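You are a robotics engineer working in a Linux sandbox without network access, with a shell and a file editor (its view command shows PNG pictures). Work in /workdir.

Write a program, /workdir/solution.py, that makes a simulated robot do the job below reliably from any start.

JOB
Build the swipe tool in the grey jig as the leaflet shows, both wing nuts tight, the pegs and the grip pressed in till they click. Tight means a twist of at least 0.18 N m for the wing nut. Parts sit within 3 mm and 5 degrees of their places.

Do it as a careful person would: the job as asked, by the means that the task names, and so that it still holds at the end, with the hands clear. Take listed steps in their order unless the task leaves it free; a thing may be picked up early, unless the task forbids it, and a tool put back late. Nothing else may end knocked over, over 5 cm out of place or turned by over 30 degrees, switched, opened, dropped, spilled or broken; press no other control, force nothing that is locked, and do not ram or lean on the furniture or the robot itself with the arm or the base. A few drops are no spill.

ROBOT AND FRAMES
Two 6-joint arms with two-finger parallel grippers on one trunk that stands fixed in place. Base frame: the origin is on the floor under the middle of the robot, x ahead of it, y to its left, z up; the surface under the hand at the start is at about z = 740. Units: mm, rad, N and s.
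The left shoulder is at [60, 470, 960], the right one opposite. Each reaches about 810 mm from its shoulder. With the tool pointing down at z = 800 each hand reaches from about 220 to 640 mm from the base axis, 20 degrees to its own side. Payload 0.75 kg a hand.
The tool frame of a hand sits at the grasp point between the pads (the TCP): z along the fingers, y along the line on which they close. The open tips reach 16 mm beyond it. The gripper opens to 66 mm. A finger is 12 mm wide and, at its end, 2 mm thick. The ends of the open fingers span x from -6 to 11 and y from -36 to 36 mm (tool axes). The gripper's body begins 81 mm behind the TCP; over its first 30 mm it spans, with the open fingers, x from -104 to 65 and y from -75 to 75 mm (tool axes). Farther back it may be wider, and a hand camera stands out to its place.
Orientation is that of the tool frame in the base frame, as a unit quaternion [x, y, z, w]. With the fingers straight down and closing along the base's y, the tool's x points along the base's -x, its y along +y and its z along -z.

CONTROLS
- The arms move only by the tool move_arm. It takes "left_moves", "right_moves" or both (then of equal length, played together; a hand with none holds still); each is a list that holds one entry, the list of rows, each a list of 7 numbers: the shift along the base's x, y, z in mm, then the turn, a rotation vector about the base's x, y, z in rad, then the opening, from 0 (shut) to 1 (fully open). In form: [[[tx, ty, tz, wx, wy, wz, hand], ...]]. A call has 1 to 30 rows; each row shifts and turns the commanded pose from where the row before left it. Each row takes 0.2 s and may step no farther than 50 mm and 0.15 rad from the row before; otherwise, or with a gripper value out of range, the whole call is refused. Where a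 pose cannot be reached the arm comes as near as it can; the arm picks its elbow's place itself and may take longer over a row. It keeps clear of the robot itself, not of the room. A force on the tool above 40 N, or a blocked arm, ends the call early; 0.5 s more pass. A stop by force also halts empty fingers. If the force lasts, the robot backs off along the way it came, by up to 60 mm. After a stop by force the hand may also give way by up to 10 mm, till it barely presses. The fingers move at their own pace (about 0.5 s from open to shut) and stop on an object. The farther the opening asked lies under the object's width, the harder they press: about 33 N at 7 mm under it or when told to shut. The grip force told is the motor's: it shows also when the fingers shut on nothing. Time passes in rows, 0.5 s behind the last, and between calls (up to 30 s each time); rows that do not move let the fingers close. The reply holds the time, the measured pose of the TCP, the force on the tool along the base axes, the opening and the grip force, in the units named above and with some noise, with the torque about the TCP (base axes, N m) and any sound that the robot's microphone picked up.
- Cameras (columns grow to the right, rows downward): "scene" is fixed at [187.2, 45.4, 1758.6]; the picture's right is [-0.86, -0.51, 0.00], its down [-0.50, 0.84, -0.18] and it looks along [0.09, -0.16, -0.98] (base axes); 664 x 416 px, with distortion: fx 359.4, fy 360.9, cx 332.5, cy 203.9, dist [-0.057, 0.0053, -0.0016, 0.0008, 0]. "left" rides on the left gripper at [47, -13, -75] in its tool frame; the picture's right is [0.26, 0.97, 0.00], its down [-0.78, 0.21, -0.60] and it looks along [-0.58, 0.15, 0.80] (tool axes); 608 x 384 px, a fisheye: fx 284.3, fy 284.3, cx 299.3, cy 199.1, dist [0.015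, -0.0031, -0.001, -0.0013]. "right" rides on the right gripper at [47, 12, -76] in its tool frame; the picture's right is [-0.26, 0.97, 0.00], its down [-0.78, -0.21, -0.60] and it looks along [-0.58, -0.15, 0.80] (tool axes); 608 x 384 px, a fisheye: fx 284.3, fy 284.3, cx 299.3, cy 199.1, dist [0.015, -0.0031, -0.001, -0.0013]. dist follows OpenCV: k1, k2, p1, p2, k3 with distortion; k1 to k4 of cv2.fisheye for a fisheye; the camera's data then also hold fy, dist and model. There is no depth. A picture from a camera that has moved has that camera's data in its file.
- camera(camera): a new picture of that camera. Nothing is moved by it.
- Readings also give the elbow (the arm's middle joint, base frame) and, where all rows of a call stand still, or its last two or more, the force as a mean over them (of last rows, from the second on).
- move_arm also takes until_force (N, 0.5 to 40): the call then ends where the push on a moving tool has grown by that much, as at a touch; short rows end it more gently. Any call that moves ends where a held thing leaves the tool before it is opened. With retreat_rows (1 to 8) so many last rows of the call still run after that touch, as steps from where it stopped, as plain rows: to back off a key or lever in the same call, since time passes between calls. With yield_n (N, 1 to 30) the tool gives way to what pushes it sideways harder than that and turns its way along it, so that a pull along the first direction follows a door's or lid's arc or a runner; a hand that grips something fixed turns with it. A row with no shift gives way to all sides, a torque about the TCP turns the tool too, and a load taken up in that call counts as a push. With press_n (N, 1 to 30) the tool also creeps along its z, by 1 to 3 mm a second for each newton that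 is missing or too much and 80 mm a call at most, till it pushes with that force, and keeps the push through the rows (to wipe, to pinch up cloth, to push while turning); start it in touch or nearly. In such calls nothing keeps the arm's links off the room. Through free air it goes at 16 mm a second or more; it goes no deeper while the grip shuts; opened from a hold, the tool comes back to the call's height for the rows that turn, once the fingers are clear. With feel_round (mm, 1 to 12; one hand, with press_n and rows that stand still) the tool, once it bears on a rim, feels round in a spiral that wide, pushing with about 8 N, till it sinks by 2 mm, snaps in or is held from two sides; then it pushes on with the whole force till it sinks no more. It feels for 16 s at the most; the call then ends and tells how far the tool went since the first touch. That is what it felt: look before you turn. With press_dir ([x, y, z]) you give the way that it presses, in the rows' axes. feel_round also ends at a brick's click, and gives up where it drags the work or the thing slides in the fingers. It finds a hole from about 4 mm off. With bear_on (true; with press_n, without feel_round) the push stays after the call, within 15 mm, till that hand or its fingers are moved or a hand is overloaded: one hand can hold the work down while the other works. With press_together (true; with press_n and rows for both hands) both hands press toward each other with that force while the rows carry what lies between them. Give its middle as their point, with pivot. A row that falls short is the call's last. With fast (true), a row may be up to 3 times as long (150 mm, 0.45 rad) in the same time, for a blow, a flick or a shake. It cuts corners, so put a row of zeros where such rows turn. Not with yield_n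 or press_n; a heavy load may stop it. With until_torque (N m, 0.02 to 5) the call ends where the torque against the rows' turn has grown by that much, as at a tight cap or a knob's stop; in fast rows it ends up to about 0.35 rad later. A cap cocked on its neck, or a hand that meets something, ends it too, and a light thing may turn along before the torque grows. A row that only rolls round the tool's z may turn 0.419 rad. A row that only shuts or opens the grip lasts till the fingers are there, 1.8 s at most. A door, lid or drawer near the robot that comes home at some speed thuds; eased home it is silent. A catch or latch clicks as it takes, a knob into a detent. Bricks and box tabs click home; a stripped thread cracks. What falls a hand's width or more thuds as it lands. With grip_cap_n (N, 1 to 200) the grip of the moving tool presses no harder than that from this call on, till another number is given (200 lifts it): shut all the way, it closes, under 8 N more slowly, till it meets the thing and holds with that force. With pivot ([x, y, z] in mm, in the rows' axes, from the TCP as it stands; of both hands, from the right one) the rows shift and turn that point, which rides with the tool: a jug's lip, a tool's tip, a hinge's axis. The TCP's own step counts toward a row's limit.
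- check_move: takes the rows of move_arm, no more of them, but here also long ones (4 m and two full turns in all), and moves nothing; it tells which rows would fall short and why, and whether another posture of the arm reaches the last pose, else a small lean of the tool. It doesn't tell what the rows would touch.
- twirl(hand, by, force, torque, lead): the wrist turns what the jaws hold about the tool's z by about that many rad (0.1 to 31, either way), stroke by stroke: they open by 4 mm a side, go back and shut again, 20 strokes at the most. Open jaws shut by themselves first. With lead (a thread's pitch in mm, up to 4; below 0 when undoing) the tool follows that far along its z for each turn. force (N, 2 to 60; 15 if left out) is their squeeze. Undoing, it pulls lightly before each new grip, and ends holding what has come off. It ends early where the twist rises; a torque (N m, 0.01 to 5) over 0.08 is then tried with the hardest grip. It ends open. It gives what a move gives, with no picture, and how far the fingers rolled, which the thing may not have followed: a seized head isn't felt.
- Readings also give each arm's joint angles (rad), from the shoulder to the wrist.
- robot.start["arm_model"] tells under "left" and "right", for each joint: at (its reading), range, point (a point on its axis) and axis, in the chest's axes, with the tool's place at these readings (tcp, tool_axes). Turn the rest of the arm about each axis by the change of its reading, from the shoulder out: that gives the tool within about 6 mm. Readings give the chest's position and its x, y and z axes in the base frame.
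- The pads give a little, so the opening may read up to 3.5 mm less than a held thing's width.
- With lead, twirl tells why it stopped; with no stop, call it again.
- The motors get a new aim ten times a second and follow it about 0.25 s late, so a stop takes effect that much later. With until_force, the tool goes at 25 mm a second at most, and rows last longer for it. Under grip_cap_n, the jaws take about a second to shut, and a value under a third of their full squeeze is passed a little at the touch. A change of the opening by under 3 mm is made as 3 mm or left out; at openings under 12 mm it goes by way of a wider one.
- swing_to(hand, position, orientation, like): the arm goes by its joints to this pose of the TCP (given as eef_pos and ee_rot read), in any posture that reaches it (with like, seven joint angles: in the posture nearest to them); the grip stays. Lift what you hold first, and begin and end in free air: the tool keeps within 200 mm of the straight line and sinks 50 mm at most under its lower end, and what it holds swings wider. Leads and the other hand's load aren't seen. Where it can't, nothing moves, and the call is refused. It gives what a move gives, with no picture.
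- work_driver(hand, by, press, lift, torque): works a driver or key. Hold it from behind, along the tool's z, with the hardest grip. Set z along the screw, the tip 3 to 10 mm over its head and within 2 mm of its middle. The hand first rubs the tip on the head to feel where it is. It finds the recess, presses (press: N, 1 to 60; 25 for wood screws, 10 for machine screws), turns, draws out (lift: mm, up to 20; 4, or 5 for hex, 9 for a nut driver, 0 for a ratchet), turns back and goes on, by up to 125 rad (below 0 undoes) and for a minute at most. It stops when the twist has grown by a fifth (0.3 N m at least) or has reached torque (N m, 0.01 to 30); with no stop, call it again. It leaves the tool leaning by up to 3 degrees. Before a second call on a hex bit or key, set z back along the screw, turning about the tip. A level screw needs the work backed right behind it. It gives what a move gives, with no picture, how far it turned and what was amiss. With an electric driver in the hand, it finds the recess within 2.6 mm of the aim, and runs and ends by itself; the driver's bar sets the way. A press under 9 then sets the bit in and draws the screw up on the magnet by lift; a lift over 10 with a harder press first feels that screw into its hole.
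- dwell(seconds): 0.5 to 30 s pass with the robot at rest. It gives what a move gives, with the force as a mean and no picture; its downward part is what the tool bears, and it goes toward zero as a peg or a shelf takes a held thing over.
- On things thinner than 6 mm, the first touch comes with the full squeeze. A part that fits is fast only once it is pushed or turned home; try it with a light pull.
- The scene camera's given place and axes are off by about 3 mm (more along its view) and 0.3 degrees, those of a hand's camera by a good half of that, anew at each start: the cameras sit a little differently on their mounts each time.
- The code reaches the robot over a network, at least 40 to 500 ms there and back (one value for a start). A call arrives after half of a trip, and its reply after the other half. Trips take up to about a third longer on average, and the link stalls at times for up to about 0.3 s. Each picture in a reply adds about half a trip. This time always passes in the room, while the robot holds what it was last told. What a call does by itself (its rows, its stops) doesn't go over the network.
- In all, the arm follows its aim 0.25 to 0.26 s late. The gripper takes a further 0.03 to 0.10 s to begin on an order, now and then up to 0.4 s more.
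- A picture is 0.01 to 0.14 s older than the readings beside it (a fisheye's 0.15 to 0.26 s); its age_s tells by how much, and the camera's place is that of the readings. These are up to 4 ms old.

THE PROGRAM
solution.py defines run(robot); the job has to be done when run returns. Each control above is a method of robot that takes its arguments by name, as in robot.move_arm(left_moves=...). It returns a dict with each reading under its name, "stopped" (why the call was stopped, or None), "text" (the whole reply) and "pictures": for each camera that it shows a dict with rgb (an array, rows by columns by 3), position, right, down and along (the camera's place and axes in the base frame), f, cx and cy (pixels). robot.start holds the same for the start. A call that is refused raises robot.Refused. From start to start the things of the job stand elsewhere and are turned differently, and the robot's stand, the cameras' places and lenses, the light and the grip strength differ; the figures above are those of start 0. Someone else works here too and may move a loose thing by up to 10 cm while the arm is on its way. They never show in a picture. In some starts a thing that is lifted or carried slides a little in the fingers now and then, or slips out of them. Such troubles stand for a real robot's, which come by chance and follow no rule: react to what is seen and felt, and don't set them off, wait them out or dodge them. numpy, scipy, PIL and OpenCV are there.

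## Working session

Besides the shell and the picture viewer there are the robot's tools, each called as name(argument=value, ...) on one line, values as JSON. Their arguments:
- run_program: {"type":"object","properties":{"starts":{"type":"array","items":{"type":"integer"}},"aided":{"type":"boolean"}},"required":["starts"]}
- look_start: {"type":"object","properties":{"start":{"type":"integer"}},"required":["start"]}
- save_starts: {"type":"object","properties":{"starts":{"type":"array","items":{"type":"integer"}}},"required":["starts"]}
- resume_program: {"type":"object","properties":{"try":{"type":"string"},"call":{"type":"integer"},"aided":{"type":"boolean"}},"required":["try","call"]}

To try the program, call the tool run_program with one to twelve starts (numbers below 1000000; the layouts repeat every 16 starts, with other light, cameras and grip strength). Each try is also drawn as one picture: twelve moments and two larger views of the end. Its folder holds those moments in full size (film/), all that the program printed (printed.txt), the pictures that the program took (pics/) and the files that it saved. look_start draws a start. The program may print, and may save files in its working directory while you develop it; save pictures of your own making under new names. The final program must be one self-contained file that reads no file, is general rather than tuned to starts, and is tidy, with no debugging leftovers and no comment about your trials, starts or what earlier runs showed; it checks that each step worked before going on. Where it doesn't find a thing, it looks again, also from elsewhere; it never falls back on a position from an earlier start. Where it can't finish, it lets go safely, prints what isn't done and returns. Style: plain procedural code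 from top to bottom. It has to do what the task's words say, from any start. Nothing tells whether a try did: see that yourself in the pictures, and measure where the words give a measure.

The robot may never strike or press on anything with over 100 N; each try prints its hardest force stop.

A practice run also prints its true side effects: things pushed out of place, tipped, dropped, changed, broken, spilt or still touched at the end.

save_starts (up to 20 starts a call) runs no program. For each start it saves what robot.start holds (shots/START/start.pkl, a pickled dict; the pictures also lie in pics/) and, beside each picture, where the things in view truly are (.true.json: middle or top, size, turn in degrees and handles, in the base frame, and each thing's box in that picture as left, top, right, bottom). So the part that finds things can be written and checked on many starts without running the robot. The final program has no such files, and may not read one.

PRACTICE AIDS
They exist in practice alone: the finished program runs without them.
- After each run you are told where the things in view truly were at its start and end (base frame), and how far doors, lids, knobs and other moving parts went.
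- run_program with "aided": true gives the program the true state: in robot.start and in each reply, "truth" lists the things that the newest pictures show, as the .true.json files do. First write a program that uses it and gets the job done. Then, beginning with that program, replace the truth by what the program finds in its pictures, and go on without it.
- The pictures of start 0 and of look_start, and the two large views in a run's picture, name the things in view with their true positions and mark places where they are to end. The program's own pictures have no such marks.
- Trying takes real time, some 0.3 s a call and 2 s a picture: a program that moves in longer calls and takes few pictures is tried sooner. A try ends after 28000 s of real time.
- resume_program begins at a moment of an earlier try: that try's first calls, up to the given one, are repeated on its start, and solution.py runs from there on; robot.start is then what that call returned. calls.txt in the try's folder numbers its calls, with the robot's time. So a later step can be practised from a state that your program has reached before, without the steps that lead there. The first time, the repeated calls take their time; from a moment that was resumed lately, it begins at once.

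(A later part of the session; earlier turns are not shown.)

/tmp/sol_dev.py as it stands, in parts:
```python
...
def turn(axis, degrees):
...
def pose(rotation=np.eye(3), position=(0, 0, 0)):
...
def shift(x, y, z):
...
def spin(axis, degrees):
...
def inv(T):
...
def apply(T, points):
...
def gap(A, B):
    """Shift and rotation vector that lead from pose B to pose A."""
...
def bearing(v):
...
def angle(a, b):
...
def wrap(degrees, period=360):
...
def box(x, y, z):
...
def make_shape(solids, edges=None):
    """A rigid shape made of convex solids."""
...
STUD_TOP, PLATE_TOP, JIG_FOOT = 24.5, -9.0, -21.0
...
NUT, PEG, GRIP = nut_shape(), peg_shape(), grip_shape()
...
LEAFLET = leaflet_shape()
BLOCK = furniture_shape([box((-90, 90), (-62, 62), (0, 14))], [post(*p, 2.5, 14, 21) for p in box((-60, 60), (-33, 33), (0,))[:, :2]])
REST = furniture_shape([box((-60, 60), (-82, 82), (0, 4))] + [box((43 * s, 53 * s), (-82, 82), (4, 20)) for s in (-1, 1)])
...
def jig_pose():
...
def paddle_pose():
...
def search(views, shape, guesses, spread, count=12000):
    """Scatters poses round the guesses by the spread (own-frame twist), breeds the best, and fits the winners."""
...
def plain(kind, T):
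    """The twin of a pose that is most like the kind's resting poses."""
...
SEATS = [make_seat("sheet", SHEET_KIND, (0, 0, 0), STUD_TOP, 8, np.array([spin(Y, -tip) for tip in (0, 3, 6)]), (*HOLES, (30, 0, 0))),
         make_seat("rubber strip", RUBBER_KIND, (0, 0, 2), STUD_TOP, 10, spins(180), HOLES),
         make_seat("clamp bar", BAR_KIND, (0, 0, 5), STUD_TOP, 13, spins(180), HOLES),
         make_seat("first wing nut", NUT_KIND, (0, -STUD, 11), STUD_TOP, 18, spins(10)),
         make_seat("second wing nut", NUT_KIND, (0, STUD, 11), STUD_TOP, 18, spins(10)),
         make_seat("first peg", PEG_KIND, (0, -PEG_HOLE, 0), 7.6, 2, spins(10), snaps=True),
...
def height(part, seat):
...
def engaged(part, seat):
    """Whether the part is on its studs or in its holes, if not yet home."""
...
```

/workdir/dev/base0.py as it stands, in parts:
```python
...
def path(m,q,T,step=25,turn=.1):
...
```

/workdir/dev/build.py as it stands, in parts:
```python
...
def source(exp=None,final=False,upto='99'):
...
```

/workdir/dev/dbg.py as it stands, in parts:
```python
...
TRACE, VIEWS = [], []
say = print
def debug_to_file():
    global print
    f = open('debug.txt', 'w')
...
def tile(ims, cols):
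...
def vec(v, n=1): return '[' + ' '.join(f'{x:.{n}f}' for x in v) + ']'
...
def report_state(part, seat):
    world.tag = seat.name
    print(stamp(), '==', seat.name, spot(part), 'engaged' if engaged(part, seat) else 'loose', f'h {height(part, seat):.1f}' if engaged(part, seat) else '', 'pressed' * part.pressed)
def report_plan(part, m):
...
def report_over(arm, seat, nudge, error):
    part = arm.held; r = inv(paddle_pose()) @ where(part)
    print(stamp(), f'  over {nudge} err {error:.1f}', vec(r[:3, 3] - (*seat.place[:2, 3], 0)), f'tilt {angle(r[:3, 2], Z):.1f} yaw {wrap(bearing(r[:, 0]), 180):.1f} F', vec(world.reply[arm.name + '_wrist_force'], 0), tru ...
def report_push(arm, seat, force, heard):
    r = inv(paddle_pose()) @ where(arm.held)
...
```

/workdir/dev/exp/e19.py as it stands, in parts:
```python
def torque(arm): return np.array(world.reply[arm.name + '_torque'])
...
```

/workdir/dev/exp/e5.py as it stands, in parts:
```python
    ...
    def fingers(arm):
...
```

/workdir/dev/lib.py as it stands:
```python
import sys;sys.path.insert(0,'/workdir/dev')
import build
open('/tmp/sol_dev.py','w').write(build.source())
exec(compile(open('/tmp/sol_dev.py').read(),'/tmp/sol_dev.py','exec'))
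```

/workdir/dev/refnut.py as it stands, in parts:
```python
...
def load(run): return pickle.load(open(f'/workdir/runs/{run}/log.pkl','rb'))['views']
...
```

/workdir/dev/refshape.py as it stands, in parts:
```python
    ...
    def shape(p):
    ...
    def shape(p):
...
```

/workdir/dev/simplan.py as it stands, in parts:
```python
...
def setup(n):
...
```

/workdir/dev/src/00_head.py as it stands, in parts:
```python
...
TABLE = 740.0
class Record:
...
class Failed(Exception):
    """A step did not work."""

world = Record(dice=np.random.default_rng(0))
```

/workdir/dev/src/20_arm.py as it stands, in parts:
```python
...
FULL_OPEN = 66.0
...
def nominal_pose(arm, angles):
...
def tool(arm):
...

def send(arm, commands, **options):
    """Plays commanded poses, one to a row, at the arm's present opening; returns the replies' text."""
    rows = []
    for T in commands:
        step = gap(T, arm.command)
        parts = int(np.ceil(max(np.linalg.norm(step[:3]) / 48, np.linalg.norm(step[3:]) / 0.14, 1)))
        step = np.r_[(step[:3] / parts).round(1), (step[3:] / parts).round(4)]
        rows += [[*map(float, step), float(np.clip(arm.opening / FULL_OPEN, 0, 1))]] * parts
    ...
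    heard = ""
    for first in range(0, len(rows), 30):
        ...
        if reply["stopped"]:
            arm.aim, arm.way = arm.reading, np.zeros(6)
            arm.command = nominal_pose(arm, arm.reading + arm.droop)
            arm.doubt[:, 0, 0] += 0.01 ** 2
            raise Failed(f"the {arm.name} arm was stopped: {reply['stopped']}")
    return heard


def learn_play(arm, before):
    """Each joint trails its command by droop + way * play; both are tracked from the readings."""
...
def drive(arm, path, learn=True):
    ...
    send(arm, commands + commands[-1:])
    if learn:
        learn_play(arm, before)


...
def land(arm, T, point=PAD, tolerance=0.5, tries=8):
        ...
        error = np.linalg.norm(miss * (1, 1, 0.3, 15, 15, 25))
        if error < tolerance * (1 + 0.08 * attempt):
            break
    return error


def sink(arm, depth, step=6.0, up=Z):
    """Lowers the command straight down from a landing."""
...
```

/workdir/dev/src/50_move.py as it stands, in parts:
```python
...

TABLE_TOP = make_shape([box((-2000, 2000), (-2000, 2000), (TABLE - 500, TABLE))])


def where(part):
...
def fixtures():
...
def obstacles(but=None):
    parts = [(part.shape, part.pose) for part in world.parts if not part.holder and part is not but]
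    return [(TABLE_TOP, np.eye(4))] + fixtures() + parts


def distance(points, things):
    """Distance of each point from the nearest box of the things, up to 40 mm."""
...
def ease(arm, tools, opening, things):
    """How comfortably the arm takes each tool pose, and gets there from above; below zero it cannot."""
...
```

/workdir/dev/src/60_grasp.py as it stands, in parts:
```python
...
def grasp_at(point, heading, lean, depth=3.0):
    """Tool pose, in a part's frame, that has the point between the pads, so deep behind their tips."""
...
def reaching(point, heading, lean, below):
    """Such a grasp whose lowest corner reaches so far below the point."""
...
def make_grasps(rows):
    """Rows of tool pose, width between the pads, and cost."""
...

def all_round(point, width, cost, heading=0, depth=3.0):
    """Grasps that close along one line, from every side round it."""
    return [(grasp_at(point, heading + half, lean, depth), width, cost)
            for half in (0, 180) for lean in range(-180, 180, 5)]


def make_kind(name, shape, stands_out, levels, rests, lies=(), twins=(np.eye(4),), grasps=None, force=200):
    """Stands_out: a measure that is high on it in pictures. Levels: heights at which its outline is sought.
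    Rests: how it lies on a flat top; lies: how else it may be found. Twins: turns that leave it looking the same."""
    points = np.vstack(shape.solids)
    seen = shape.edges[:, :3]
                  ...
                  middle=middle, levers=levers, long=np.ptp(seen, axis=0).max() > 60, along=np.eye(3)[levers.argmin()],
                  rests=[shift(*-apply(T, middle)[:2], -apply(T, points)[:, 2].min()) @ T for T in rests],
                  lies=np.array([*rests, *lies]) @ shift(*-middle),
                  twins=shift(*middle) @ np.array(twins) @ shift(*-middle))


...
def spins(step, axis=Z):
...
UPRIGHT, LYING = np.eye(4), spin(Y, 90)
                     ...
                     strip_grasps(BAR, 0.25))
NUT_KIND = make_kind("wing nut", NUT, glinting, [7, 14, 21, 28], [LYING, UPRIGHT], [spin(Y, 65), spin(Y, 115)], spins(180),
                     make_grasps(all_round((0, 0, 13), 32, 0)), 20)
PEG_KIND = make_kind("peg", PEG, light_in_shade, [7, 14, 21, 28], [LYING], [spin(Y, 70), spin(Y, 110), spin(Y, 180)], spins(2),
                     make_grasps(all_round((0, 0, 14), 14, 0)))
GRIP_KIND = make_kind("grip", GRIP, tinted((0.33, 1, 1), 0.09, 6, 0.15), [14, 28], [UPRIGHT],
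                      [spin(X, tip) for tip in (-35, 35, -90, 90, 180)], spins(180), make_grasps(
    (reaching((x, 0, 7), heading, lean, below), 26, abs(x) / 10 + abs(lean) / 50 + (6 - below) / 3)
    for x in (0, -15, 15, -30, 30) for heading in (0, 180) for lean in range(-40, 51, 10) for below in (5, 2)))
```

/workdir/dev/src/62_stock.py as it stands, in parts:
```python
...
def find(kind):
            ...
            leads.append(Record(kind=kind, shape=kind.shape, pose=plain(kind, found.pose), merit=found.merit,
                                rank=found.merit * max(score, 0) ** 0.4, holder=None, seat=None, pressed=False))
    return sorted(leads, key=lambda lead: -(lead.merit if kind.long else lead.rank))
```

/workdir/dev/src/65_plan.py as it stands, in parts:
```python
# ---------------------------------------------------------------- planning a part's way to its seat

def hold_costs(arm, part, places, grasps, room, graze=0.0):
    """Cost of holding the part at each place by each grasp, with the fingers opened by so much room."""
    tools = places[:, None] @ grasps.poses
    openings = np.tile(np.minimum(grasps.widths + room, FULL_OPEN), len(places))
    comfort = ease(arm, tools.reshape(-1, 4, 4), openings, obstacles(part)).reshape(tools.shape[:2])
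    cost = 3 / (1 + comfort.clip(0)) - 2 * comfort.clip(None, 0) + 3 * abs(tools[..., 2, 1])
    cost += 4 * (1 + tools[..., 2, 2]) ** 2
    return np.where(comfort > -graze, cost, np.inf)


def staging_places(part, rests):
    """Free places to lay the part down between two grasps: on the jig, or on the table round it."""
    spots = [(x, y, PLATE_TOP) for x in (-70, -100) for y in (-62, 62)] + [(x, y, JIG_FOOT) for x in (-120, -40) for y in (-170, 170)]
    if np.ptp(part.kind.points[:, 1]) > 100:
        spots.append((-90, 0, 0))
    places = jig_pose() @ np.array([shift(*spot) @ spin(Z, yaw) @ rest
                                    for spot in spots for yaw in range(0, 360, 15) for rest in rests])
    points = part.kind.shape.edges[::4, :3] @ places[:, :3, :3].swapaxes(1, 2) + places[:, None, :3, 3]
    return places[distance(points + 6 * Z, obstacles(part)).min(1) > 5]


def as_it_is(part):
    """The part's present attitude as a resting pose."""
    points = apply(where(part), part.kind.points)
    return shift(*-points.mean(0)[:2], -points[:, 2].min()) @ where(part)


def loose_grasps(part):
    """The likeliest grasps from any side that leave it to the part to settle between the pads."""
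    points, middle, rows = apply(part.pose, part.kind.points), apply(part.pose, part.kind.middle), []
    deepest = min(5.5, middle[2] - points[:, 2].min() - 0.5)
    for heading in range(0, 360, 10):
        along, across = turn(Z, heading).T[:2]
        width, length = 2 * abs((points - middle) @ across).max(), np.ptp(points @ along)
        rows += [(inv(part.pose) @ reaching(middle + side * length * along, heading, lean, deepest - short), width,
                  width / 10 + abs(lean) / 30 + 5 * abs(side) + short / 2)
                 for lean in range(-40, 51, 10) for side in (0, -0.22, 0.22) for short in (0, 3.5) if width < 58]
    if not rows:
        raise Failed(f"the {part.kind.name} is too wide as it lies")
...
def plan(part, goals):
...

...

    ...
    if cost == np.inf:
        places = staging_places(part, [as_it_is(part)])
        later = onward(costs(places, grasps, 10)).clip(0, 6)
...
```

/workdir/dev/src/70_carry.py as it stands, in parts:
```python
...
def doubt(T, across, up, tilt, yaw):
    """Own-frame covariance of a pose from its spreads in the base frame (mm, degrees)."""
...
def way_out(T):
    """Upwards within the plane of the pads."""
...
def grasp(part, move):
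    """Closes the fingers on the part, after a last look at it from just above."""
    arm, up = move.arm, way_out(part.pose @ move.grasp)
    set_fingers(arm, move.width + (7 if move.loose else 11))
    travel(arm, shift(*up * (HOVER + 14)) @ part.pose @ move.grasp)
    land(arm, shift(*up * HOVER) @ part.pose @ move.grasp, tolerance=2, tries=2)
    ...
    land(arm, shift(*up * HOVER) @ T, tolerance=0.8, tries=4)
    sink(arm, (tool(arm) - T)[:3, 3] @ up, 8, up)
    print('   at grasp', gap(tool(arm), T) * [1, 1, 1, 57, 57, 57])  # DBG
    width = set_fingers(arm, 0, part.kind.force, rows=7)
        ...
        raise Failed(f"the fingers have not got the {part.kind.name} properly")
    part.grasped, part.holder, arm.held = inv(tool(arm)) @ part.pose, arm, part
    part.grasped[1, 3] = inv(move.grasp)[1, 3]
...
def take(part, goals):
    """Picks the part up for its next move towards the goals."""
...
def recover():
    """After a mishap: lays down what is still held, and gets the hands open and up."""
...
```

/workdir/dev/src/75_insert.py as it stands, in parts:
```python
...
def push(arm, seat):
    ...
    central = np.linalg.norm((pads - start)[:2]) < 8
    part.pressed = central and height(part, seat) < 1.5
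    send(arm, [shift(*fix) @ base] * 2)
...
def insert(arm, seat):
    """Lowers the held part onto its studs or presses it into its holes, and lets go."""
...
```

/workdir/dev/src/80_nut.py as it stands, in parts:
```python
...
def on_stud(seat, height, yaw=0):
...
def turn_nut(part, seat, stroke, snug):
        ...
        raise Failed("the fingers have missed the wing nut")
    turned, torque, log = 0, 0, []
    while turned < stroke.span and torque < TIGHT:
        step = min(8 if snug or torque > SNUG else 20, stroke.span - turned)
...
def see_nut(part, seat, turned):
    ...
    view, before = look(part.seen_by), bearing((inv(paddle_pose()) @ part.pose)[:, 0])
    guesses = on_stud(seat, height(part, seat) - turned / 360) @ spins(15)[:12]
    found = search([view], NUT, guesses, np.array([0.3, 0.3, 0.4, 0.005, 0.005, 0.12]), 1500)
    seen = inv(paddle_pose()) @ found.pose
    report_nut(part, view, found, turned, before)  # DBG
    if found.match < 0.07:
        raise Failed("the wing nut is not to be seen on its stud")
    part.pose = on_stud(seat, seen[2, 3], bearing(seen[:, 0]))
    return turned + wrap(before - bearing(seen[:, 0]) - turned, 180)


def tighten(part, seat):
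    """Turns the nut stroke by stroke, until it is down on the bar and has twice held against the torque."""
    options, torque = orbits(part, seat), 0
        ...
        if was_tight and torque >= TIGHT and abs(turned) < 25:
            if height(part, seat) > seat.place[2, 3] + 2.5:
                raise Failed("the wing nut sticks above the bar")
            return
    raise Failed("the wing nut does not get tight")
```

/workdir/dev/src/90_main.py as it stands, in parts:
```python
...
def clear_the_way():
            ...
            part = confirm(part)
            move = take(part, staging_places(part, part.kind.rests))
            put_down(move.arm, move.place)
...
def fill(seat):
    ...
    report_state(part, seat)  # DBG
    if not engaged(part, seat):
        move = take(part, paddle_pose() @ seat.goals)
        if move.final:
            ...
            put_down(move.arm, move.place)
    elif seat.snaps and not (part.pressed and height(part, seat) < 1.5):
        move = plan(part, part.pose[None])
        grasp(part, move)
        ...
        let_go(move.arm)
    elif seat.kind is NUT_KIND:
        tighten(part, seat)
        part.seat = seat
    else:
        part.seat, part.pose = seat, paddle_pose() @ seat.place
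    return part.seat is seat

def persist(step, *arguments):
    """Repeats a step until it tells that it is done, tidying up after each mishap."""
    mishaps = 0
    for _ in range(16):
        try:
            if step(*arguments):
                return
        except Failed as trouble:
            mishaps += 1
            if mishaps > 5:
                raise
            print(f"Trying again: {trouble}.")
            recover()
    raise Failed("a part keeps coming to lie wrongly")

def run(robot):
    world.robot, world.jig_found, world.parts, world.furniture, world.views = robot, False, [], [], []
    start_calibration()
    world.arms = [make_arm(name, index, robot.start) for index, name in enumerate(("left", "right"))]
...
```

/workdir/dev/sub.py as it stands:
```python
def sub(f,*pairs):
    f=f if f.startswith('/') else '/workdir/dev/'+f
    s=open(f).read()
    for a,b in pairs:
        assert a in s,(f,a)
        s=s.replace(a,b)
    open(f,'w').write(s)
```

```bash
cd /workdir/dev && cat > /tmp/e.py <<'E'
import sys; sys.path.insert(0,'/workdir/dev')
from sub import sub
sub('src/20_arm.py',
('''def send(arm, commands, **options):''','''def restart(arm, lead):
    """The robot has given up its commanded pose; goes on from where the arm is."""
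    arm.aim, arm.way = arm.reading, np.zeros(6)
    arm.command = nominal_pose(arm, arm.reading + lead)
    arm.doubt[:, 0, 0] += 0.01 ** 2


def send(arm, commands, **options):'''),
('''            arm.aim, arm.way = arm.reading, np.zeros(6)
            arm.command = nominal_pose(arm, arm.reading + arm.droop)
            arm.doubt[:, 0, 0] += 0.01 ** 2
            raise Failed(f"the {arm.name} arm was stopped: {reply['stopped']}")''','''            restart(arm, 0)
            raise Failed(reply["stopped"].split(";")[0])'''),
('''    if learn:
        learn_play(arm, before)''','''    if np.linalg.norm(gap(nominal_pose(arm, arm.aim), nominal_pose(arm, arm.reading)) * (1, 1, 1, 100, 100, 100)) > 35:
        restart(arm, arm.droop)
    elif learn:
        learn_play(arm, before)'''),
('''        if error < tolerance * (1 + 0.08 * attempt):
            break
''','''        if error < tolerance * (1 + 0.08 * attempt):
            break
    if np.linalg.norm(miss[:3]) > 10:
        restart(arm, arm.droop)
        raise Failed(f"the {arm.name} arm falls short")
'''))
sub('src/50_move.py',
('''(TABLE - 500, TABLE))])
''','''(TABLE - 500, TABLE))])
ROBOT_STAND = make_shape([box((-2000, 170), (-2000, 2000), (0, 870))])
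'''),
("[(TABLE_TOP, np.eye(4))] + fixtures()","[(TABLE_TOP, np.eye(4)), (ROBOT_STAND, np.eye(4))] + fixtures()"))
sub('src/60_grasp.py',
('''def make_kind(name, shape, stands_out, levels, rests, lies=(), twins=(np.eye(4),), grasps=None, force=200):
    """Stands_out: a measure that is high on it in pictures. Levels: heights at which its outline is sought.
    Rests: how it lies on a flat top; lies: how else it may be found. Twins: turns that leave it looking the same."""
''','''def make_kind(name, shape, stands_out, levels, rests, lies=(), twins=(np.eye(4),), grasps=None, force=200, tips=(0,)):
    """Stands_out: a measure that is high on it in pictures. Levels: heights at which its outline is sought.
    Rests: how it lies on a flat top, the handiest way first; tips: slants from which it falls back to that.
    Lies: how else it may be found. Twins: turns that leave it looking the same."""
'''),
('''                  rests=[shift(*-apply(T, middle)[:2], -apply(T, points)[:, 2].min()) @ T for T in rests],
''','''                  rests=rests, tips=tips,
'''),
('''[LYING, UPRIGHT], [spin(Y, 65), spin(Y, 115)], spins(180),
                     make_grasps(all_round((0, 0, 13), 32, 0)), 20)''','''[UPRIGHT, LYING], [spin(Y, 65), spin(Y, 115)], spins(180),
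                     make_grasps(all_round((0, 0, 13), 32)), 20, (0, -15, 15, -30, 30))'''),
("def all_round(point, width, cost, heading=0, depth=3.0):","def all_round(point, width):"),
("    return [(grasp_at(point, heading + half, lean, depth), width, cost)\n            for half in (0, 180) for lean in range(-180, 180, 5)]","    return [(grasp_at(point, heading, lean), width, 0) for heading in (0, 180) for lean in range(-180, 180, 5)]"),
("all_round((0, 0, 14), 14, 0)","all_round((0, 0, 14), 14)"),
("(6 - below) / 3)","(5 - below) / 3)"),("for below in (5, 2)","for below in (4, 1.5)"))
open('/workdir/dev/src/65_plan.py','w').write('''# ---------------------------------------------------------------- planning a part's way to its seat

def hold_costs(arm, part, places, grasps, room, graze=0.0):
    """Cost of holding the part at each place by each grasp, with the fingers opened by so much room."""
    tools = places[:, None] @ grasps.poses
    openings = np.tile(np.minimum(grasps.widths + room, FULL_OPEN), len(places))
    comfort = ease(arm, tools.reshape(-1, 4, 4), openings, obstacles(part)).reshape(tools.shape[:2])
    cost = 3 / (1 + comfort.clip(0)) - 2 * comfort.clip(None, 0) + 3 * abs(tools[..., 2, 1])
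    cost += 4 * (1 + tools[..., 2, 2]) ** 2
    for T in world.misses:
        cost += 4 * np.exp(-(((tools - T) * (2, 2, 2, 0.07)) ** 2).sum((2, 3)))
    return np.where(comfort > -graze, cost, np.inf)


def either_hand(part, *question):
    return np.array([hold_costs(arm, part, *question) for arm in world.arms])


def best_few(grasps, costs, count):
    """The grasps of least cost for either hand, and those costs."""
    few = costs.min((0, 1)).argsort()[:count]
    return Record(poses=grasps.poses[few], widths=grasps.widths[few]), costs[..., few]


def grounded(kind, T):
    """An attitude as a pose that has the kind's middle over the origin, and its lowest point at zero."""
    return shift(*-apply(T, kind.middle)[:2], -apply(T, kind.points)[:, 2].min()) @ T


def staging_spots(part, attitude):
    """Free spots to lay the part down between two grasps: on the jig, or on the table round it."""
    spots = [(x, y, PLATE_TOP) for x in (-70, -100) for y in (-62, 62)] + [(x, y, JIG_FOOT) for x in (-120, -40) for y in (-170, 170)]
    if np.ptp(part.kind.points[:, 1]) > 100:
        spots.append((-90, 0, 0))
    spots = jig_pose() @ np.array([shift(*spot) @ spin(Z, yaw) for spot in spots for yaw in range(0, 360, 15)])
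    places = spots @ grounded(part.kind, attitude)
    points = part.kind.shape.edges[::4, :3] @ places[:, :3, :3].swapaxes(1, 2) + places[:, None, :3, 3]
    return spots[distance(points + 6 * Z, obstacles(part)).min(1) > 5]


def staging_places(part, attitude):
    return staging_spots(part, attitude) @ grounded(part.kind, attitude)


def loose_grasps(part):
    """Grasps from any side that reach down to what the part lies on, and leave it to settle between the pads."""
    points, middle, rows = apply(part.pose, part.kind.points), apply(part.pose, part.kind.middle), []
    deepest, axes = min(6, middle[2] - points[:, 2].min() - 0.8), part.pose[:3, :3].T
    for skew in range(0, 360, 10):
        heading = bearing(axes[abs(axes[:, 2]).argmin()]) + skew
        along, across = turn(Z, heading).T[:2]
        width, length = 2 * abs((points - middle) @ across).max(), np.ptp(points @ along)
        rows += [(inv(part.pose) @ reaching(middle + side * length * along, heading, lean, deepest - short), width,
                  2 + abs(wrap(skew, 90)) / 15 + abs(lean) / 30 + 5 * abs(side) + short / 2 + 100 * (width > 58))
                 for lean in range(-40, 51, 10) for side in (0, -0.22, 0.22) for short in (0, 3.5)]
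    return make_grasps(rows)


def slants(places):
    """Cost of each place's slant, against the most upright one."""
    slant = np.linalg.norm(places[:, 2, :2], axis=1, keepdims=True)
    return 40 * (slant - slant.min())


def best_place(arm, places):
    """The place that suits the way in which the arm's part now sits in the fingers."""
    grasp = make_grasps([(inv(arm.held.in_hand), arm.width, 0)])
    costs = hold_costs(arm, arm.held, places, grasp, 6, 2) + slants(places)
    if costs.min() == np.inf:
        raise Failed(f"the {arm.held.kind.name} sits badly in the fingers")
    return places[costs.argmin()]


def cheapest(costs, places, grasps, **marks):
    """The move of least cost from a table by arm, place and grasp."""
    a, place, g = np.unravel_index(costs.argmin(), costs.shape)
    return Record(cost=costs.min(), arm=world.arms[a], place=places[place], grasp=grasps.poses[g], width=grasps.widths[g], **marks)


def plan(part, goals):
    """Next move: straight to a goal if one grasp serves for it, else to a place from where one does."""
    kind = part.kind
    start = either_hand(part, part.pose[None], kind.grasps, 10, 1) + kind.grasps.costs
    finish = either_hand(part, goals, kind.grasps, 6) + slants(goals)
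    moves = [cheapest(start + finish, goals, kind.grasps, final=True, loose=False)]
    if moves[0].cost > 5:
        loose = loose_grasps(part)
        takes = [(*best_few(kind.grasps, start, 30), False),
                 (*best_few(loose, either_hand(part, part.pose[None], loose, 6, 4) + loose.costs, 50), True)]
        last, finish = best_few(kind.grasps, finish.min(1, keepdims=True) + kind.grasps.costs, 30)
        for attitude, tips, ceiling in ((kind.rests[0], kind.tips, 12), (part.pose, [0], 15)):
            spots = staging_spots(part, attitude)
            onward = (either_hand(part, spots @ grounded(kind, attitude), last, 10, 1) + finish).min((0, 2)).clip(0, ceiling)
            for tip in tips:
                places = spots @ grounded(kind, spin(Y, tip) @ attitude)
                moves += [cheapest(start + either_hand(part, places, grasps, 10, 2) + onward[:, None] + abs(tip) / 25 + 2.5,
                                   places, grasps, final=False, loose=is_loose) for grasps, start, is_loose in takes]
    move = min(moves, key=lambda move: move.cost)
    if move.cost > 100:
        raise Failed(f"no hand can take the {kind.name} where it lies")
    return move
''')
sub('src/70_carry.py',
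('''    arm, up = move.arm, way_out(part.pose @ move.grasp)
''','''    arm, up = move.arm, way_out(part.pose @ move.grasp)
    world.misses.append(part.pose @ move.grasp)
'''),
('''    sink(arm, (tool(arm) - T)[:3, 3] @ up, 8, up)
    print''','''    afloat = np.clip(distance(apply(part.pose, part.kind.points), obstacles(part)).min(), 0, 2)
    sink(arm, (tool(arm) - T)[:3, 3] @ up + (0.5 if part.kind.long else 1.5 + afloat - move.loose / 2), 8, up)
    print'''),
('''    part.grasped, part.holder, arm.held =''','''    world.misses.pop()
    part.grasped, part.holder, arm.held ='''),
('''        part = arm.held
        if part and arm.width > 1 and not''','''        part = arm.held
        send(arm, [arm.command] * 4)
        if part and arm.width > 1 and not'''),
("staging_places(part, [as_it_is(part)])","staging_places(part, where(part))"))
sub('src/75_insert.py',("part.pressed = central","part.fast = central"))
sub('src/62_stock.py',("pressed=False","fast=False"))
sub('dbg.py',("'pressed' * part.pressed","'fast' * part.fast"))
sub('src/80_nut.py',
('''    guesses = on_stud(seat, height(part, seat) - turned / 360) @ spins(15)[:12]
    found = search([view], NUT, guesses, np.array([0.3, 0.3, 0.4, 0.005, 0.005, 0.12]), 1500)
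    seen = inv(paddle_pose()) @ found.pose
''','''    guesses = on_stud(seat, height(part, seat) - turned / 360) @ spins(15)[:12]
    found = search([view], NUT, guesses, np.array([0.5, 0.5, 0.5, 0.005, 0.005, 0.12]), 1500)
    yaw = bearing((inv(paddle_pose()) @ found.pose)[:, 0])
'''),
('''    part.pose = on_stud(seat, seen[2, 3], bearing(seen[:, 0]))
    return turned + wrap(before - bearing(seen[:, 0]) - turned, 180)
''','''    turned += wrap(before - yaw - turned, 180)
    part.pose = on_stud(seat, max(height(part, seat) - turned / 360, seat.place[2, 3]), yaw)
    return turned
'''),
('''until it is down on the bar and has twice held against the torque."""''','''until it has twice held against the torque."""'''),
('''            if height(part, seat) > seat.place[2, 3] + 2.5:
                raise Failed("the wing nut sticks above the bar")
            return
''','''            part.fast = True
            return
'''),
('''    turned, torque, log = 0, 0, []
''','''    turned, torque = 0, 0
    log = []  # DBG
'''))
sub('src/90_main.py',
("take(part, staging_places(part, part.kind.rests))","take(part, staging_places(part, part.kind.rests[0]))"),
('''    elif seat.snaps and not (part.pressed and height(part, seat) < 1.5):
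''','''    elif seat.snaps and not home:
'''),
('''    elif seat.kind is NUT_KIND:
        tighten(part, seat)
        part.seat = seat
    else:
        part.seat, part.pose = seat, paddle_pose() @ seat.place
''','''    elif seat.kind is NUT_KIND and not home:
        tighten(part, seat)
    else:
        yaw = bearing((inv(paddle_pose()) @ part.pose)[:, 0]) if seat.kind is NUT_KIND else 0
        part.seat, part.pose = seat, paddle_pose() @ seat.place @ spin(Z, yaw)
'''),
('''    if not engaged(part, seat):
        move''','''    home = part.fast and height(part, seat) < seat.place[2, 3] + 1.8
    if not engaged(part, seat):
        part.fast = False
        move'''),
('''    mishaps = 0
    for _ in range(16):
        try:
            if step(*arguments):
                return
        except Failed as trouble:
            mishaps += 1
            if mishaps > 5:
                raise
            print(f"Trying again: {trouble}.")
            recover()
''','''    world.misses, mishaps, untidy = [], 0, False
    for _ in range(24):
        try:
            if untidy:
                recover()
            untidy = False
            if step(*arguments):
                return
        except Failed as trouble:
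            mishaps, untidy = mishaps + 1, True
            if mishaps > 9:
                raise
            print(f"Trying again: {trouble}.")
'''),
("world.furniture, world.views = robot, False, [], [], []","world.furniture, world.views = robot, False, [], [], []"))
sub('src/00_head.py',("world = Record(dice=np.random.default_rng(0))","world = Record(dice=np.random.default_rng(0), jig_found=False, parts=[], furniture=[], views=[], misses=[])"))
sub('src/90_main.py',("    world.robot, world.jig_found, world.parts, world.furniture, world.views = robot, False, [], [], []\n","    world.robot = robot\n"))
E
python3 /tmp/e.py && grep -n "rests" src/*.py | cut -c1-170
```

```text
src/60_grasp.py:34:def make_kind(name, shape, stands_out, levels, rests, lies=(), twins=(np.eye(4),), grasps=None, force=200, tips=(0,)):
src/60_grasp.py:44:                  rests=rests, tips=tips,
src/60_grasp.py:45:                  lies=np.array([*rests, *lies]) @ shift(*-middle),
src/62_stock.py:46:        for T in kind.lies[:len(kind.rests)]:
src/65_plan.py:91:        for attitude, tips, ceiling in ((kind.rests[0], kind.tips, 12), (part.pose, [0], 15)):
src/90_main.py:8:            move = take(part, staging_places(part, part.kind.rests[0]))
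```

```bash
cd /workdir/dev && cat simplan.py | cut -c1-260; ls /workdir/shots
```

```text
exec(open('/workdir/dev/lib.py').read())
exec(open('/workdir/dev/exp/common.py').read())
KINDS={'swipe sheet': SHEET_KIND, 'rubber strip': RUBBER_KIND, 'clamp bar': BAR_KIND, 'wing nut': NUT_KIND, 'guide peg': PEG_KIND, 'teal grip': GRIP_KIND}
def setup(n):
    s=pickle.load(open(f'/workdir/shots/{n}/start.pkl','rb')); start_calibration()
    world.arms=[make_arm(a,i,s) for i,a in enumerate(('left','right'))]; world.jig_found=True; world.parts=[]; world.furniture=[]
    seen={}
    for c in ('scene','left','right'):
        for t in json.load(open(f'/workdir/shots/{n}/pics/000_{c}.true.json'))['things']: seen[(t['name'],tuple(t['centre']))]=t
    things=list(seen.values()); c=[t for t in things if t['name']=='swipe paddle'][0]['centre']
    world.state[JIG_STATES]=c[0]+67.5,c[1],760,0
    if not any(t['name']=='leaflet' for t in things): things.append(dict(name='leaflet',centre=[c[0]+310,c[1]+80,873],yaw=-90))
    for t in things:
        flat=pose(turn(Z,t.get('yaw',0)+90),(*t['centre'][:2],740))
        if t['name'] in KINDS:
            T=truth_pose(t,np.eye(4))
            if t['name']=='teal grip' and t['tilt']: T=T@shift(0,0,4)@spin(X,t['tilt'])@shift(0,0,-4)
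            world.parts.append(Record(name=t['name'],kind=KINDS[t['name']],shape=SHAPES()[t['name']],pose=plain(KINDS[t['name']],T),holder=None))
        if t['name']=='leaflet': world.furniture.append((LEAFLET_,flat@shift(-96,0,0)@spin(Y,36)))
        if t['name']=='strip rest': world.furniture.append((REST_,flat))
        if t['name']=='parts block': world.furniture.append((BLOCK_,flat))
def jobs():
    P=paddle_pose(); spins=lambda T,step: np.array([T@spin(Z,a) for a in range(0,360,step)])
    yield part_named('sheet'),np.array([P@shift(0,0,8)@spin(Y,-a) for a in (0,3,6)]),P
    yield part_named('rubber'),spins(P@shift(0,0,10),180),P@shift(0,0,2)
    yield part_named('bar'),spins(P@shift(0,0,13),180),P@shift(0,0,5)
    for k,s in enumerate((-1,1)): yield part_named('nut',k),spins(P@shift(0,s*STUD,19),10),P@shift(0,s*STUD,11)
    for k,s in enumerate((-1,1)): yield part_named('peg',k),spins(P@shift(0,s*PEG_HOLE,2),10),P@shift(0,s*PEG_HOLE,0)
    yield part_named('grip'),spins(P@shift(-90,0,2),180),P@shift(-90,0,0)
if __name__=='__main__':
  for n in eval(sys.argv[1]):
    setup(n); print('layout',n)
    for part,goals,seat in jobs():
        out=[]; p0=apply(part.pose,part.kind.middle)[:2].round().astype(int); t0=time.time()
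        for k in range(4):
            try: m=plan(part,goals)
            except Failed as e: out.append('FAIL'); break
            lean=lambda T: round(angle((T@m.grasp)[:3,2],-Z))
            out.append(f"{m.arm.name[0]}{'~' if m.loose else ''} c{m.cost:.1f} {lean(part.pose)}>{lean(m.place)}"+(f" off{apply(m.grasp,PAD)[1]:.0f}" if 'nut' not in part.name and 'peg' not in part.name else '')+('' if m.final else f" @{apply(inv(jig_pose()),a
            part.pose=plain(part.kind,m.place)
            if m.final: break
        part.pose=seat; len(out)==1 and 'FAIL' not in out and m.cost<3 or print('  ',part.kind.name[:8].ljust(8),p0,' | '.join(out),f'({time.time()-t0:.0f}s)')
0
1
10
11
12
13
14
15
2
3
4
5
6
7
8
9
```

```bash
cd /workdir/dev && cat > /tmp/e.py <<'E'
import sys; sys.path.insert(0,'/workdir/dev')
from sub import sub
sub('src/00_head.py',("world = Record(dice=np.random.default_rng(0), jig_found=False, parts=[], furniture=[], views=[], misses=[])","world = Record(dice=np.random.default_rng(0))"))
sub('src/90_main.py',("    world.robot = robot\n","    vars(world).update(robot=robot, jig_found=False, parts=[], furniture=[], views=[], misses=[])\n"))
sub('dbg.py',("say = print\n","say = print\nvars(world).update(jig_found=False, parts=[], furniture=[], views=[], misses=[])\n"))
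sub('src/65_plan.py',("    return spots[distance(points + 6 * Z, obstacles(part)).min(1) > 5]","    room = distance(points + 6 * Z, obstacles(part)).min(1)\n    return spots[room >= min(5, room.max())]"))
s=open('/workdir/dev/simplan.py').read()
s=s[:s.index('def jobs')]
s=s.replace("holder=None))","holder=None,seat=None))").replace("append((LEAFLET_,flat@shift(-96,0,0)@spin(Y,36)))","append(Record(shape=LEAFLET,pose=flat@shift(-96,0,0)@spin(Y,36)))").replace("append((REST_,flat))","append(Record(shape=REST,pose=flat))").replace("append((BLOCK_,flat))","append(Record(shape=BLOCK,pose=flat))")
s+='''
def route(part,seat):
    out=[]; p0=apply(part.pose,part.kind.middle)[:2].round().astype(int); t0=time.time()
    for k in range(4):
        try: m=plan(part,paddle_pose()@seat.goals)
        except Failed as e: out.append('FAIL'); break
        lean=lambda T: round(angle((T@m.grasp)[:3,2],-Z))
        out.append(f"{m.arm.name[0]}{'~' if m.loose else ''} c{m.cost:.1f} {lean(part.pose)}>{lean(m.place)}"+('' if m.final else f" @{vec(apply(inv(jig_pose())@m.place,part.kind.middle)[:2],0)}t{angle(m.place[:3,2],Z):.0f}"))
        part.pose=plain(part.kind,m.place)
        if m.final: break
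        if part.kind is NUT_KIND and m.place[2,2]>.8: part.pose=shift(*m.place[:2,3],apply(m.place,part.kind.points)[:,2].min())@spin(Z,bearing(m.place[:,1])-90)
    part.pose=paddle_pose()@seat.place; part.seat=seat
    return (len(out)>1 or 'FAIL' in out or m.cost>4)*f"  {part.kind.name[:6]} {p0} {' | '.join(out)} ({time.time()-t0:.0f}s)\\n"
if __name__=='__main__':
  for n in eval(sys.argv[1]):
    setup(n); text=''
    for seat in SEATS:
        loose=[p for p in world.parts if p.kind is seat.kind and not p.seat]
        if loose: text+=route(min(loose,key=lambda p:np.linalg.norm(middle(p)-apply(paddle_pose(),seat.place[:3,3]))),seat)
    print(f'L{n}',text,end='' if text else '\\n',flush=True)
'''
open('/workdir/dev/simplan.py','w').write(s)
E
python3 /tmp/e.py; (python3 simplan.py "range(8)" > /tmp/a.txt 2>&1 &) ; python3 simplan.py "range(8,16)" > /tmp/b.txt 2>&1; sleep 20; cat /tmp/a.txt /tmp/b.txt
```

```text
Traceback (most recent call last):
  File "/workdir/dev/simplan.py", line 40, in <module>
    if loose: text+=route(min(loose,key=lambda p:np.linalg.norm(middle(p)-apply(paddle_pose(),seat.place[:3,3]))),seat)
                    ~~~~~^^^^^^^^^^^^^^^^^^^^^^^^^^^^^^^^^^^^^^^^^^^^^^^^^^^^^^^^^^^^^^^^^^^^^^^^^^^^^^^^^^^^^^^^^^^^^^
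  File "/workdir/dev/simplan.py", line 34, in route
    return (len(out)>1 or 'FAIL' in out or m.cost>4)*f"  {part.kind.name[:6]} {p0} {' | '.join(out)} ({time.time()-t0:.0f}s)\n"
           ~~~~~~~~~~~~~~~~~~~~~~~~~~~~~~~~~~~~~~~~~^~~~~~~~~~~~~~~~~~~~~~~~~~~~~~~~~~~~~~~~~~~~~~~~~~~~~~~~~~~~~~~~~~~~~~~~~~~
TypeError: can't multiply sequence by non-int of type 'numpy.bool'
Traceback (most recent call last):
  File "/workdir/dev/simplan.py", line 2, in <module>
    exec(open('/workdir/dev/exp/common.py').read())
    ~~~~^^^^^^^^^^^^^^^^^^^^^^^^^^^^^^^^^^^^^^^^^^^
  File "<string>", line 43, in <module>
NameError: name 'SHEET_KIND' is not defined
```

```bash
cd /workdir/dev && cat > lib.py <<'E'
import sys,os;sys.path.insert(0,'/workdir/dev')
import build
_s=build.source(); open('/tmp/sol_dev.py','w').write(_s)
exec(compile(_s,'/tmp/sol_dev.py','exec'))
E
sed -i "s/return (len(out)>1 or 'FAIL' in out or m.cost>4)/return bool(len(out)>1 or 'FAIL' in out or m.cost>4)/" simplan.py
(python3 simplan.py "range(8)" > /tmp/a.txt 2>&1 &) ; python3 simplan.py "range(8,16)" > /tmp/b.txt 2>&1; sleep 20; cat /tmp/a.txt /tmp/b.txt
```

```text
L0   wing n [ 277 -307] r~ c7.5 0>0 @[-70 62]t90 | r c1.3 50>40 (4s)
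  peg [ 429 -197] r c4.5 10>10 @[-100 -62]t90 | r c1.2 45>45 (6s)
  peg [ 307 -197] r c4.3 6>15 @[-70 -62]t90 | l c1.2 45>45 (6s)
L1   wing n [ 588 -126] r c4.6 15>15 @[-70 -62]t90 | l c1.2 45>45 (3s)
  peg [ 470 -172] r c4.4 0>0 @[-100 -62]t90 | r c1.3 45>45 (4s)
  peg [ 444 -266] r c4.6 5>5 @[-100 -62]t90 | l c1.3 45>45 (5s)
L2   sheet [479 206] l~ c14.5 40>40 @[-90 0]t0 | r c7.3 40>40 (2s)
  rubber [475 146] l~ c10.4 40>40 @[-90 0]t0 | r c3.2 40>40 (2s)
  clamp  [471  93] l~ c11.8 20>20 @[-100 62]t0 | r c6.0 45>45 (2s)
  peg [ 688 -291] r~ c11.1 20>20 @[-70 -62]t90 | r c1.2 45>45 (2s)
  grip [ 618 -223] FAIL (2s)
L3   peg [ 597 -205] r c4.6 5>5 @[-70 -62]t90 | r c1.2 45>45 (5s)
L4   sheet [473 213] l c4.8 25>25 @[-90 0]t0 | r c0.9 25>25 (2s)
  rubber [461 154] l~ c9.6 40>40 @[-90 0]t0 | r c2.3 25>25 (2s)
  clamp  [451 102] l c5.9 40>40 @[-90 0]t0 | r c1.4 30>30 (2s)
  wing n [ 596 -378] r c4.4 0>0 @[-70 -62]t90 | r c1.3 45>45 (2s)
  peg [ 617 -266] r c5.0 5>5 @[-70 -62]t90 | r c1.2 45>45 (2s)
L5   sheet [473 172] l c4.5 40>40 @[-90 -0]t0 | r c0.5 0>0 (3s)
  rubber [476 112] l c14.4 55>55 (3s)
  clamp  [478  59] r c7.4 50>50 (2s)
  wing n [ 452 -255] r~ c7.4 0>0 @[-70 -62]t90 | r c1.2 45>45 (5s)
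  wing n [ 554 -380] r~ c7.5 0>0 @[-70 -62]t90 | r c1.2 45>45 (4s)
  peg [567 -54] r c4.9 25>25 @[-70 -62]t90 | r c1.2 45>45 (4s)
  peg [ 572 -416] r c4.4 0>0 @[-70 62]t90 | l c1.3 45>45 (5s)
L6   wing n [535 -83] r c4.5 10>10 @[-100 -62]t90 | l c1.2 45>45 (4s)
  peg [ 564 -151] r c4.5 5>5 @[-100 -62]t90 | l c1.3 45>45 (3s)
L7   wing n [ 342 -308] r~ c6.8 0>0 @[-100 -62]t57 | l c0.4 27>30 (3s)
  grip [ 668 -279] r~ c8.3 30>30 @[-70 -62]t0 | r c0.7 0>0 (2s)
L8   sheet [331 191] l c3.8 20>20 @[-90 0]t0 | r c0.6 10>10 (3s)
  wing n [ 552 -272] r c7.4 15>15 @[-70 -62]t90 | r c1.2 45>45 (5s)
  peg [ 526 -394] r c4.5 0>0 @[-70 -62]t90 | r c1.2 45>45 (6s)
  grip [554 -11] l~ c13.8 30>30 @[-100 62]t34 | r c3.7 39>20 (4s)
L9   wing n [ 475 -157] r c19.1 2>2 @[-70 -62]t118 | l c6.7 28>60 @[-100 62]t30 | r c0.3 20>20 (6s)
  grip [ 647 -258] r~ c7.9 20>20 @[-70 -62]t0 | r c0.7 0>0 (4s)
L10   wing n [ 424 -119] r~ c8.1 20>20 @[-70 -62]t79 | r c0.8 39>40 (3s)
  peg [605 -61] r~ c9.7 30>30 @[-70 -62]t90 | l c1.2 45>45 (2s)
L11   wing n [633 -50] r c5.8 45>45 @[-70 -62]t90 | l c1.3 45>45 (2s)
  peg [ 577 -292] r c4.3 0>0 @[-100 -62]t90 | r c1.2 45>45 (3s)
  peg [ 405 -315] r c4.6 15>15 @[-70 -62]t90 | l c1.2 45>45 (4s)
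L12   wing n [590 -80] r~ c9.8 30>30 @[-70 -62]t78 | r c0.8 38>40 (4s)
  wing n [ 517 -124] r~ c9.2 30>58 @[-100 62]t30 | l c0.4 25>25 (2s)
  peg [ 551 -288] r c4.4 0>0 @[-100 -62]t90 | l c1.2 45>45 (4s)
L13   wing n [ 391 -229] r~ c8.3 10>10 @[-70 -62]t93 | l c1.4 48>45 (2s)
  peg [ 384 -168] r~ c7.3 0>0 @[-100 -62]t90 | r c1.2 45>45 (2s)
  peg [ 339 -202] r c4.4 0>0 @[-100 -62]t90 | l c1.2 45>45 (3s)
L14   sheet [444 156] l c4.4 35>35 @[-90 0]t0 | r c0.5 0>0 (3s)
  wing n [ 556 -306] r~ c7.4 0>0 @[-70 -62]t90 | r c1.2 45>45 (5s)
  wing n [ 328 -425] r c4.5 0>0 @[-70 -62]t90 | r c1.2 45>45 (5s)
  peg [550 -79] r c8.3 15>15 @[-70 -62]t90 | r c1.2 45>45 (4s)
L15   wing n [590 -98] r~ c8.0 20>20 @[-70 -62]t90 | r c1.2 45>45 (3s)
  peg [ 559 -214] r c4.5 0>0 @[-70 -62]t90 | r c1.2 45>45 (4s)
```

```bash
cd /workdir/dev && cat > /tmp/e.py <<'E'
import sys; sys.path.insert(0,'/workdir/dev')
from sub import sub
sub('src/65_plan.py',("5 * abs(side) + short / 2","abs(side) * length / 5 + short / 2"),
("for attitude, tips, ceiling in ((kind.rests[0], kind.tips, 12), (part.pose, [0], 15)):","for attitude, tips, toll in ((kind.rests[0], kind.tips, 2.5), (part.pose, [0], 7)):"),
(".clip(0, ceiling)",".clip(0, 15)"),("abs(tip) / 25 + 2.5,","abs(tip) / 25 + toll,"))
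E
python3 /tmp/e.py; python3 - <<'E'
import json,cv2
for t in json.load(open('/workdir/shots/2/pics/000_scene.true.json'))['things']: print(t['name'],t['centre'],t.get('yaw'),t.get('tilt'),t.get('box'))
ims=[cv2.imread(f'/workdir/shots/2/pics/000_{c}.png') for c in('scene','right')]
import numpy as np
cv2.imwrite('/tmp/m.png',np.hstack([cv2.resize(i,None,fx=600/i.shape[0],fy=600/i.shape[0]) for i in ims]))
E
```

```text
swipe sheet [479.0, 206.0, 761.0] -4.0 0 [258, 111, 312, 146]
rubber strip [475.0, 146.0, 761.0] -4.0 0 [269, 134, 319, 159]
clamp bar [471.0, 93.0, 763.0] -4.0 0 [276, 151, 326, 177]
wing nut [397.0, -281.0, 747.0] 126.0 90 [339, 310, 353, 319]
wing nut [426.0, -366.0, 747.0] -127.0 90 [371, 334, 380, 349]
guide peg [468.0, -418.0, 747.0] 151.0 90 [396, 350, 411, 357]
guide peg [688.0, -291.0, 747.0] 89.0 90 [450, 251, 460, 264]
teal grip [618.0, -224.0, 750.0] -87.0 34 [396, 232, 435, 260]
strip rest [475.0, 156.0, 750.0] -94.0 0 [262, 112, 326, 182]
parts block [588.0, -302.0, 750.0] -87.0 0 [376, 240, 469, 326]
swipe paddle [528.0, -75.0, 768.0] -90.0 0 [321, 165, 402, 234]
```

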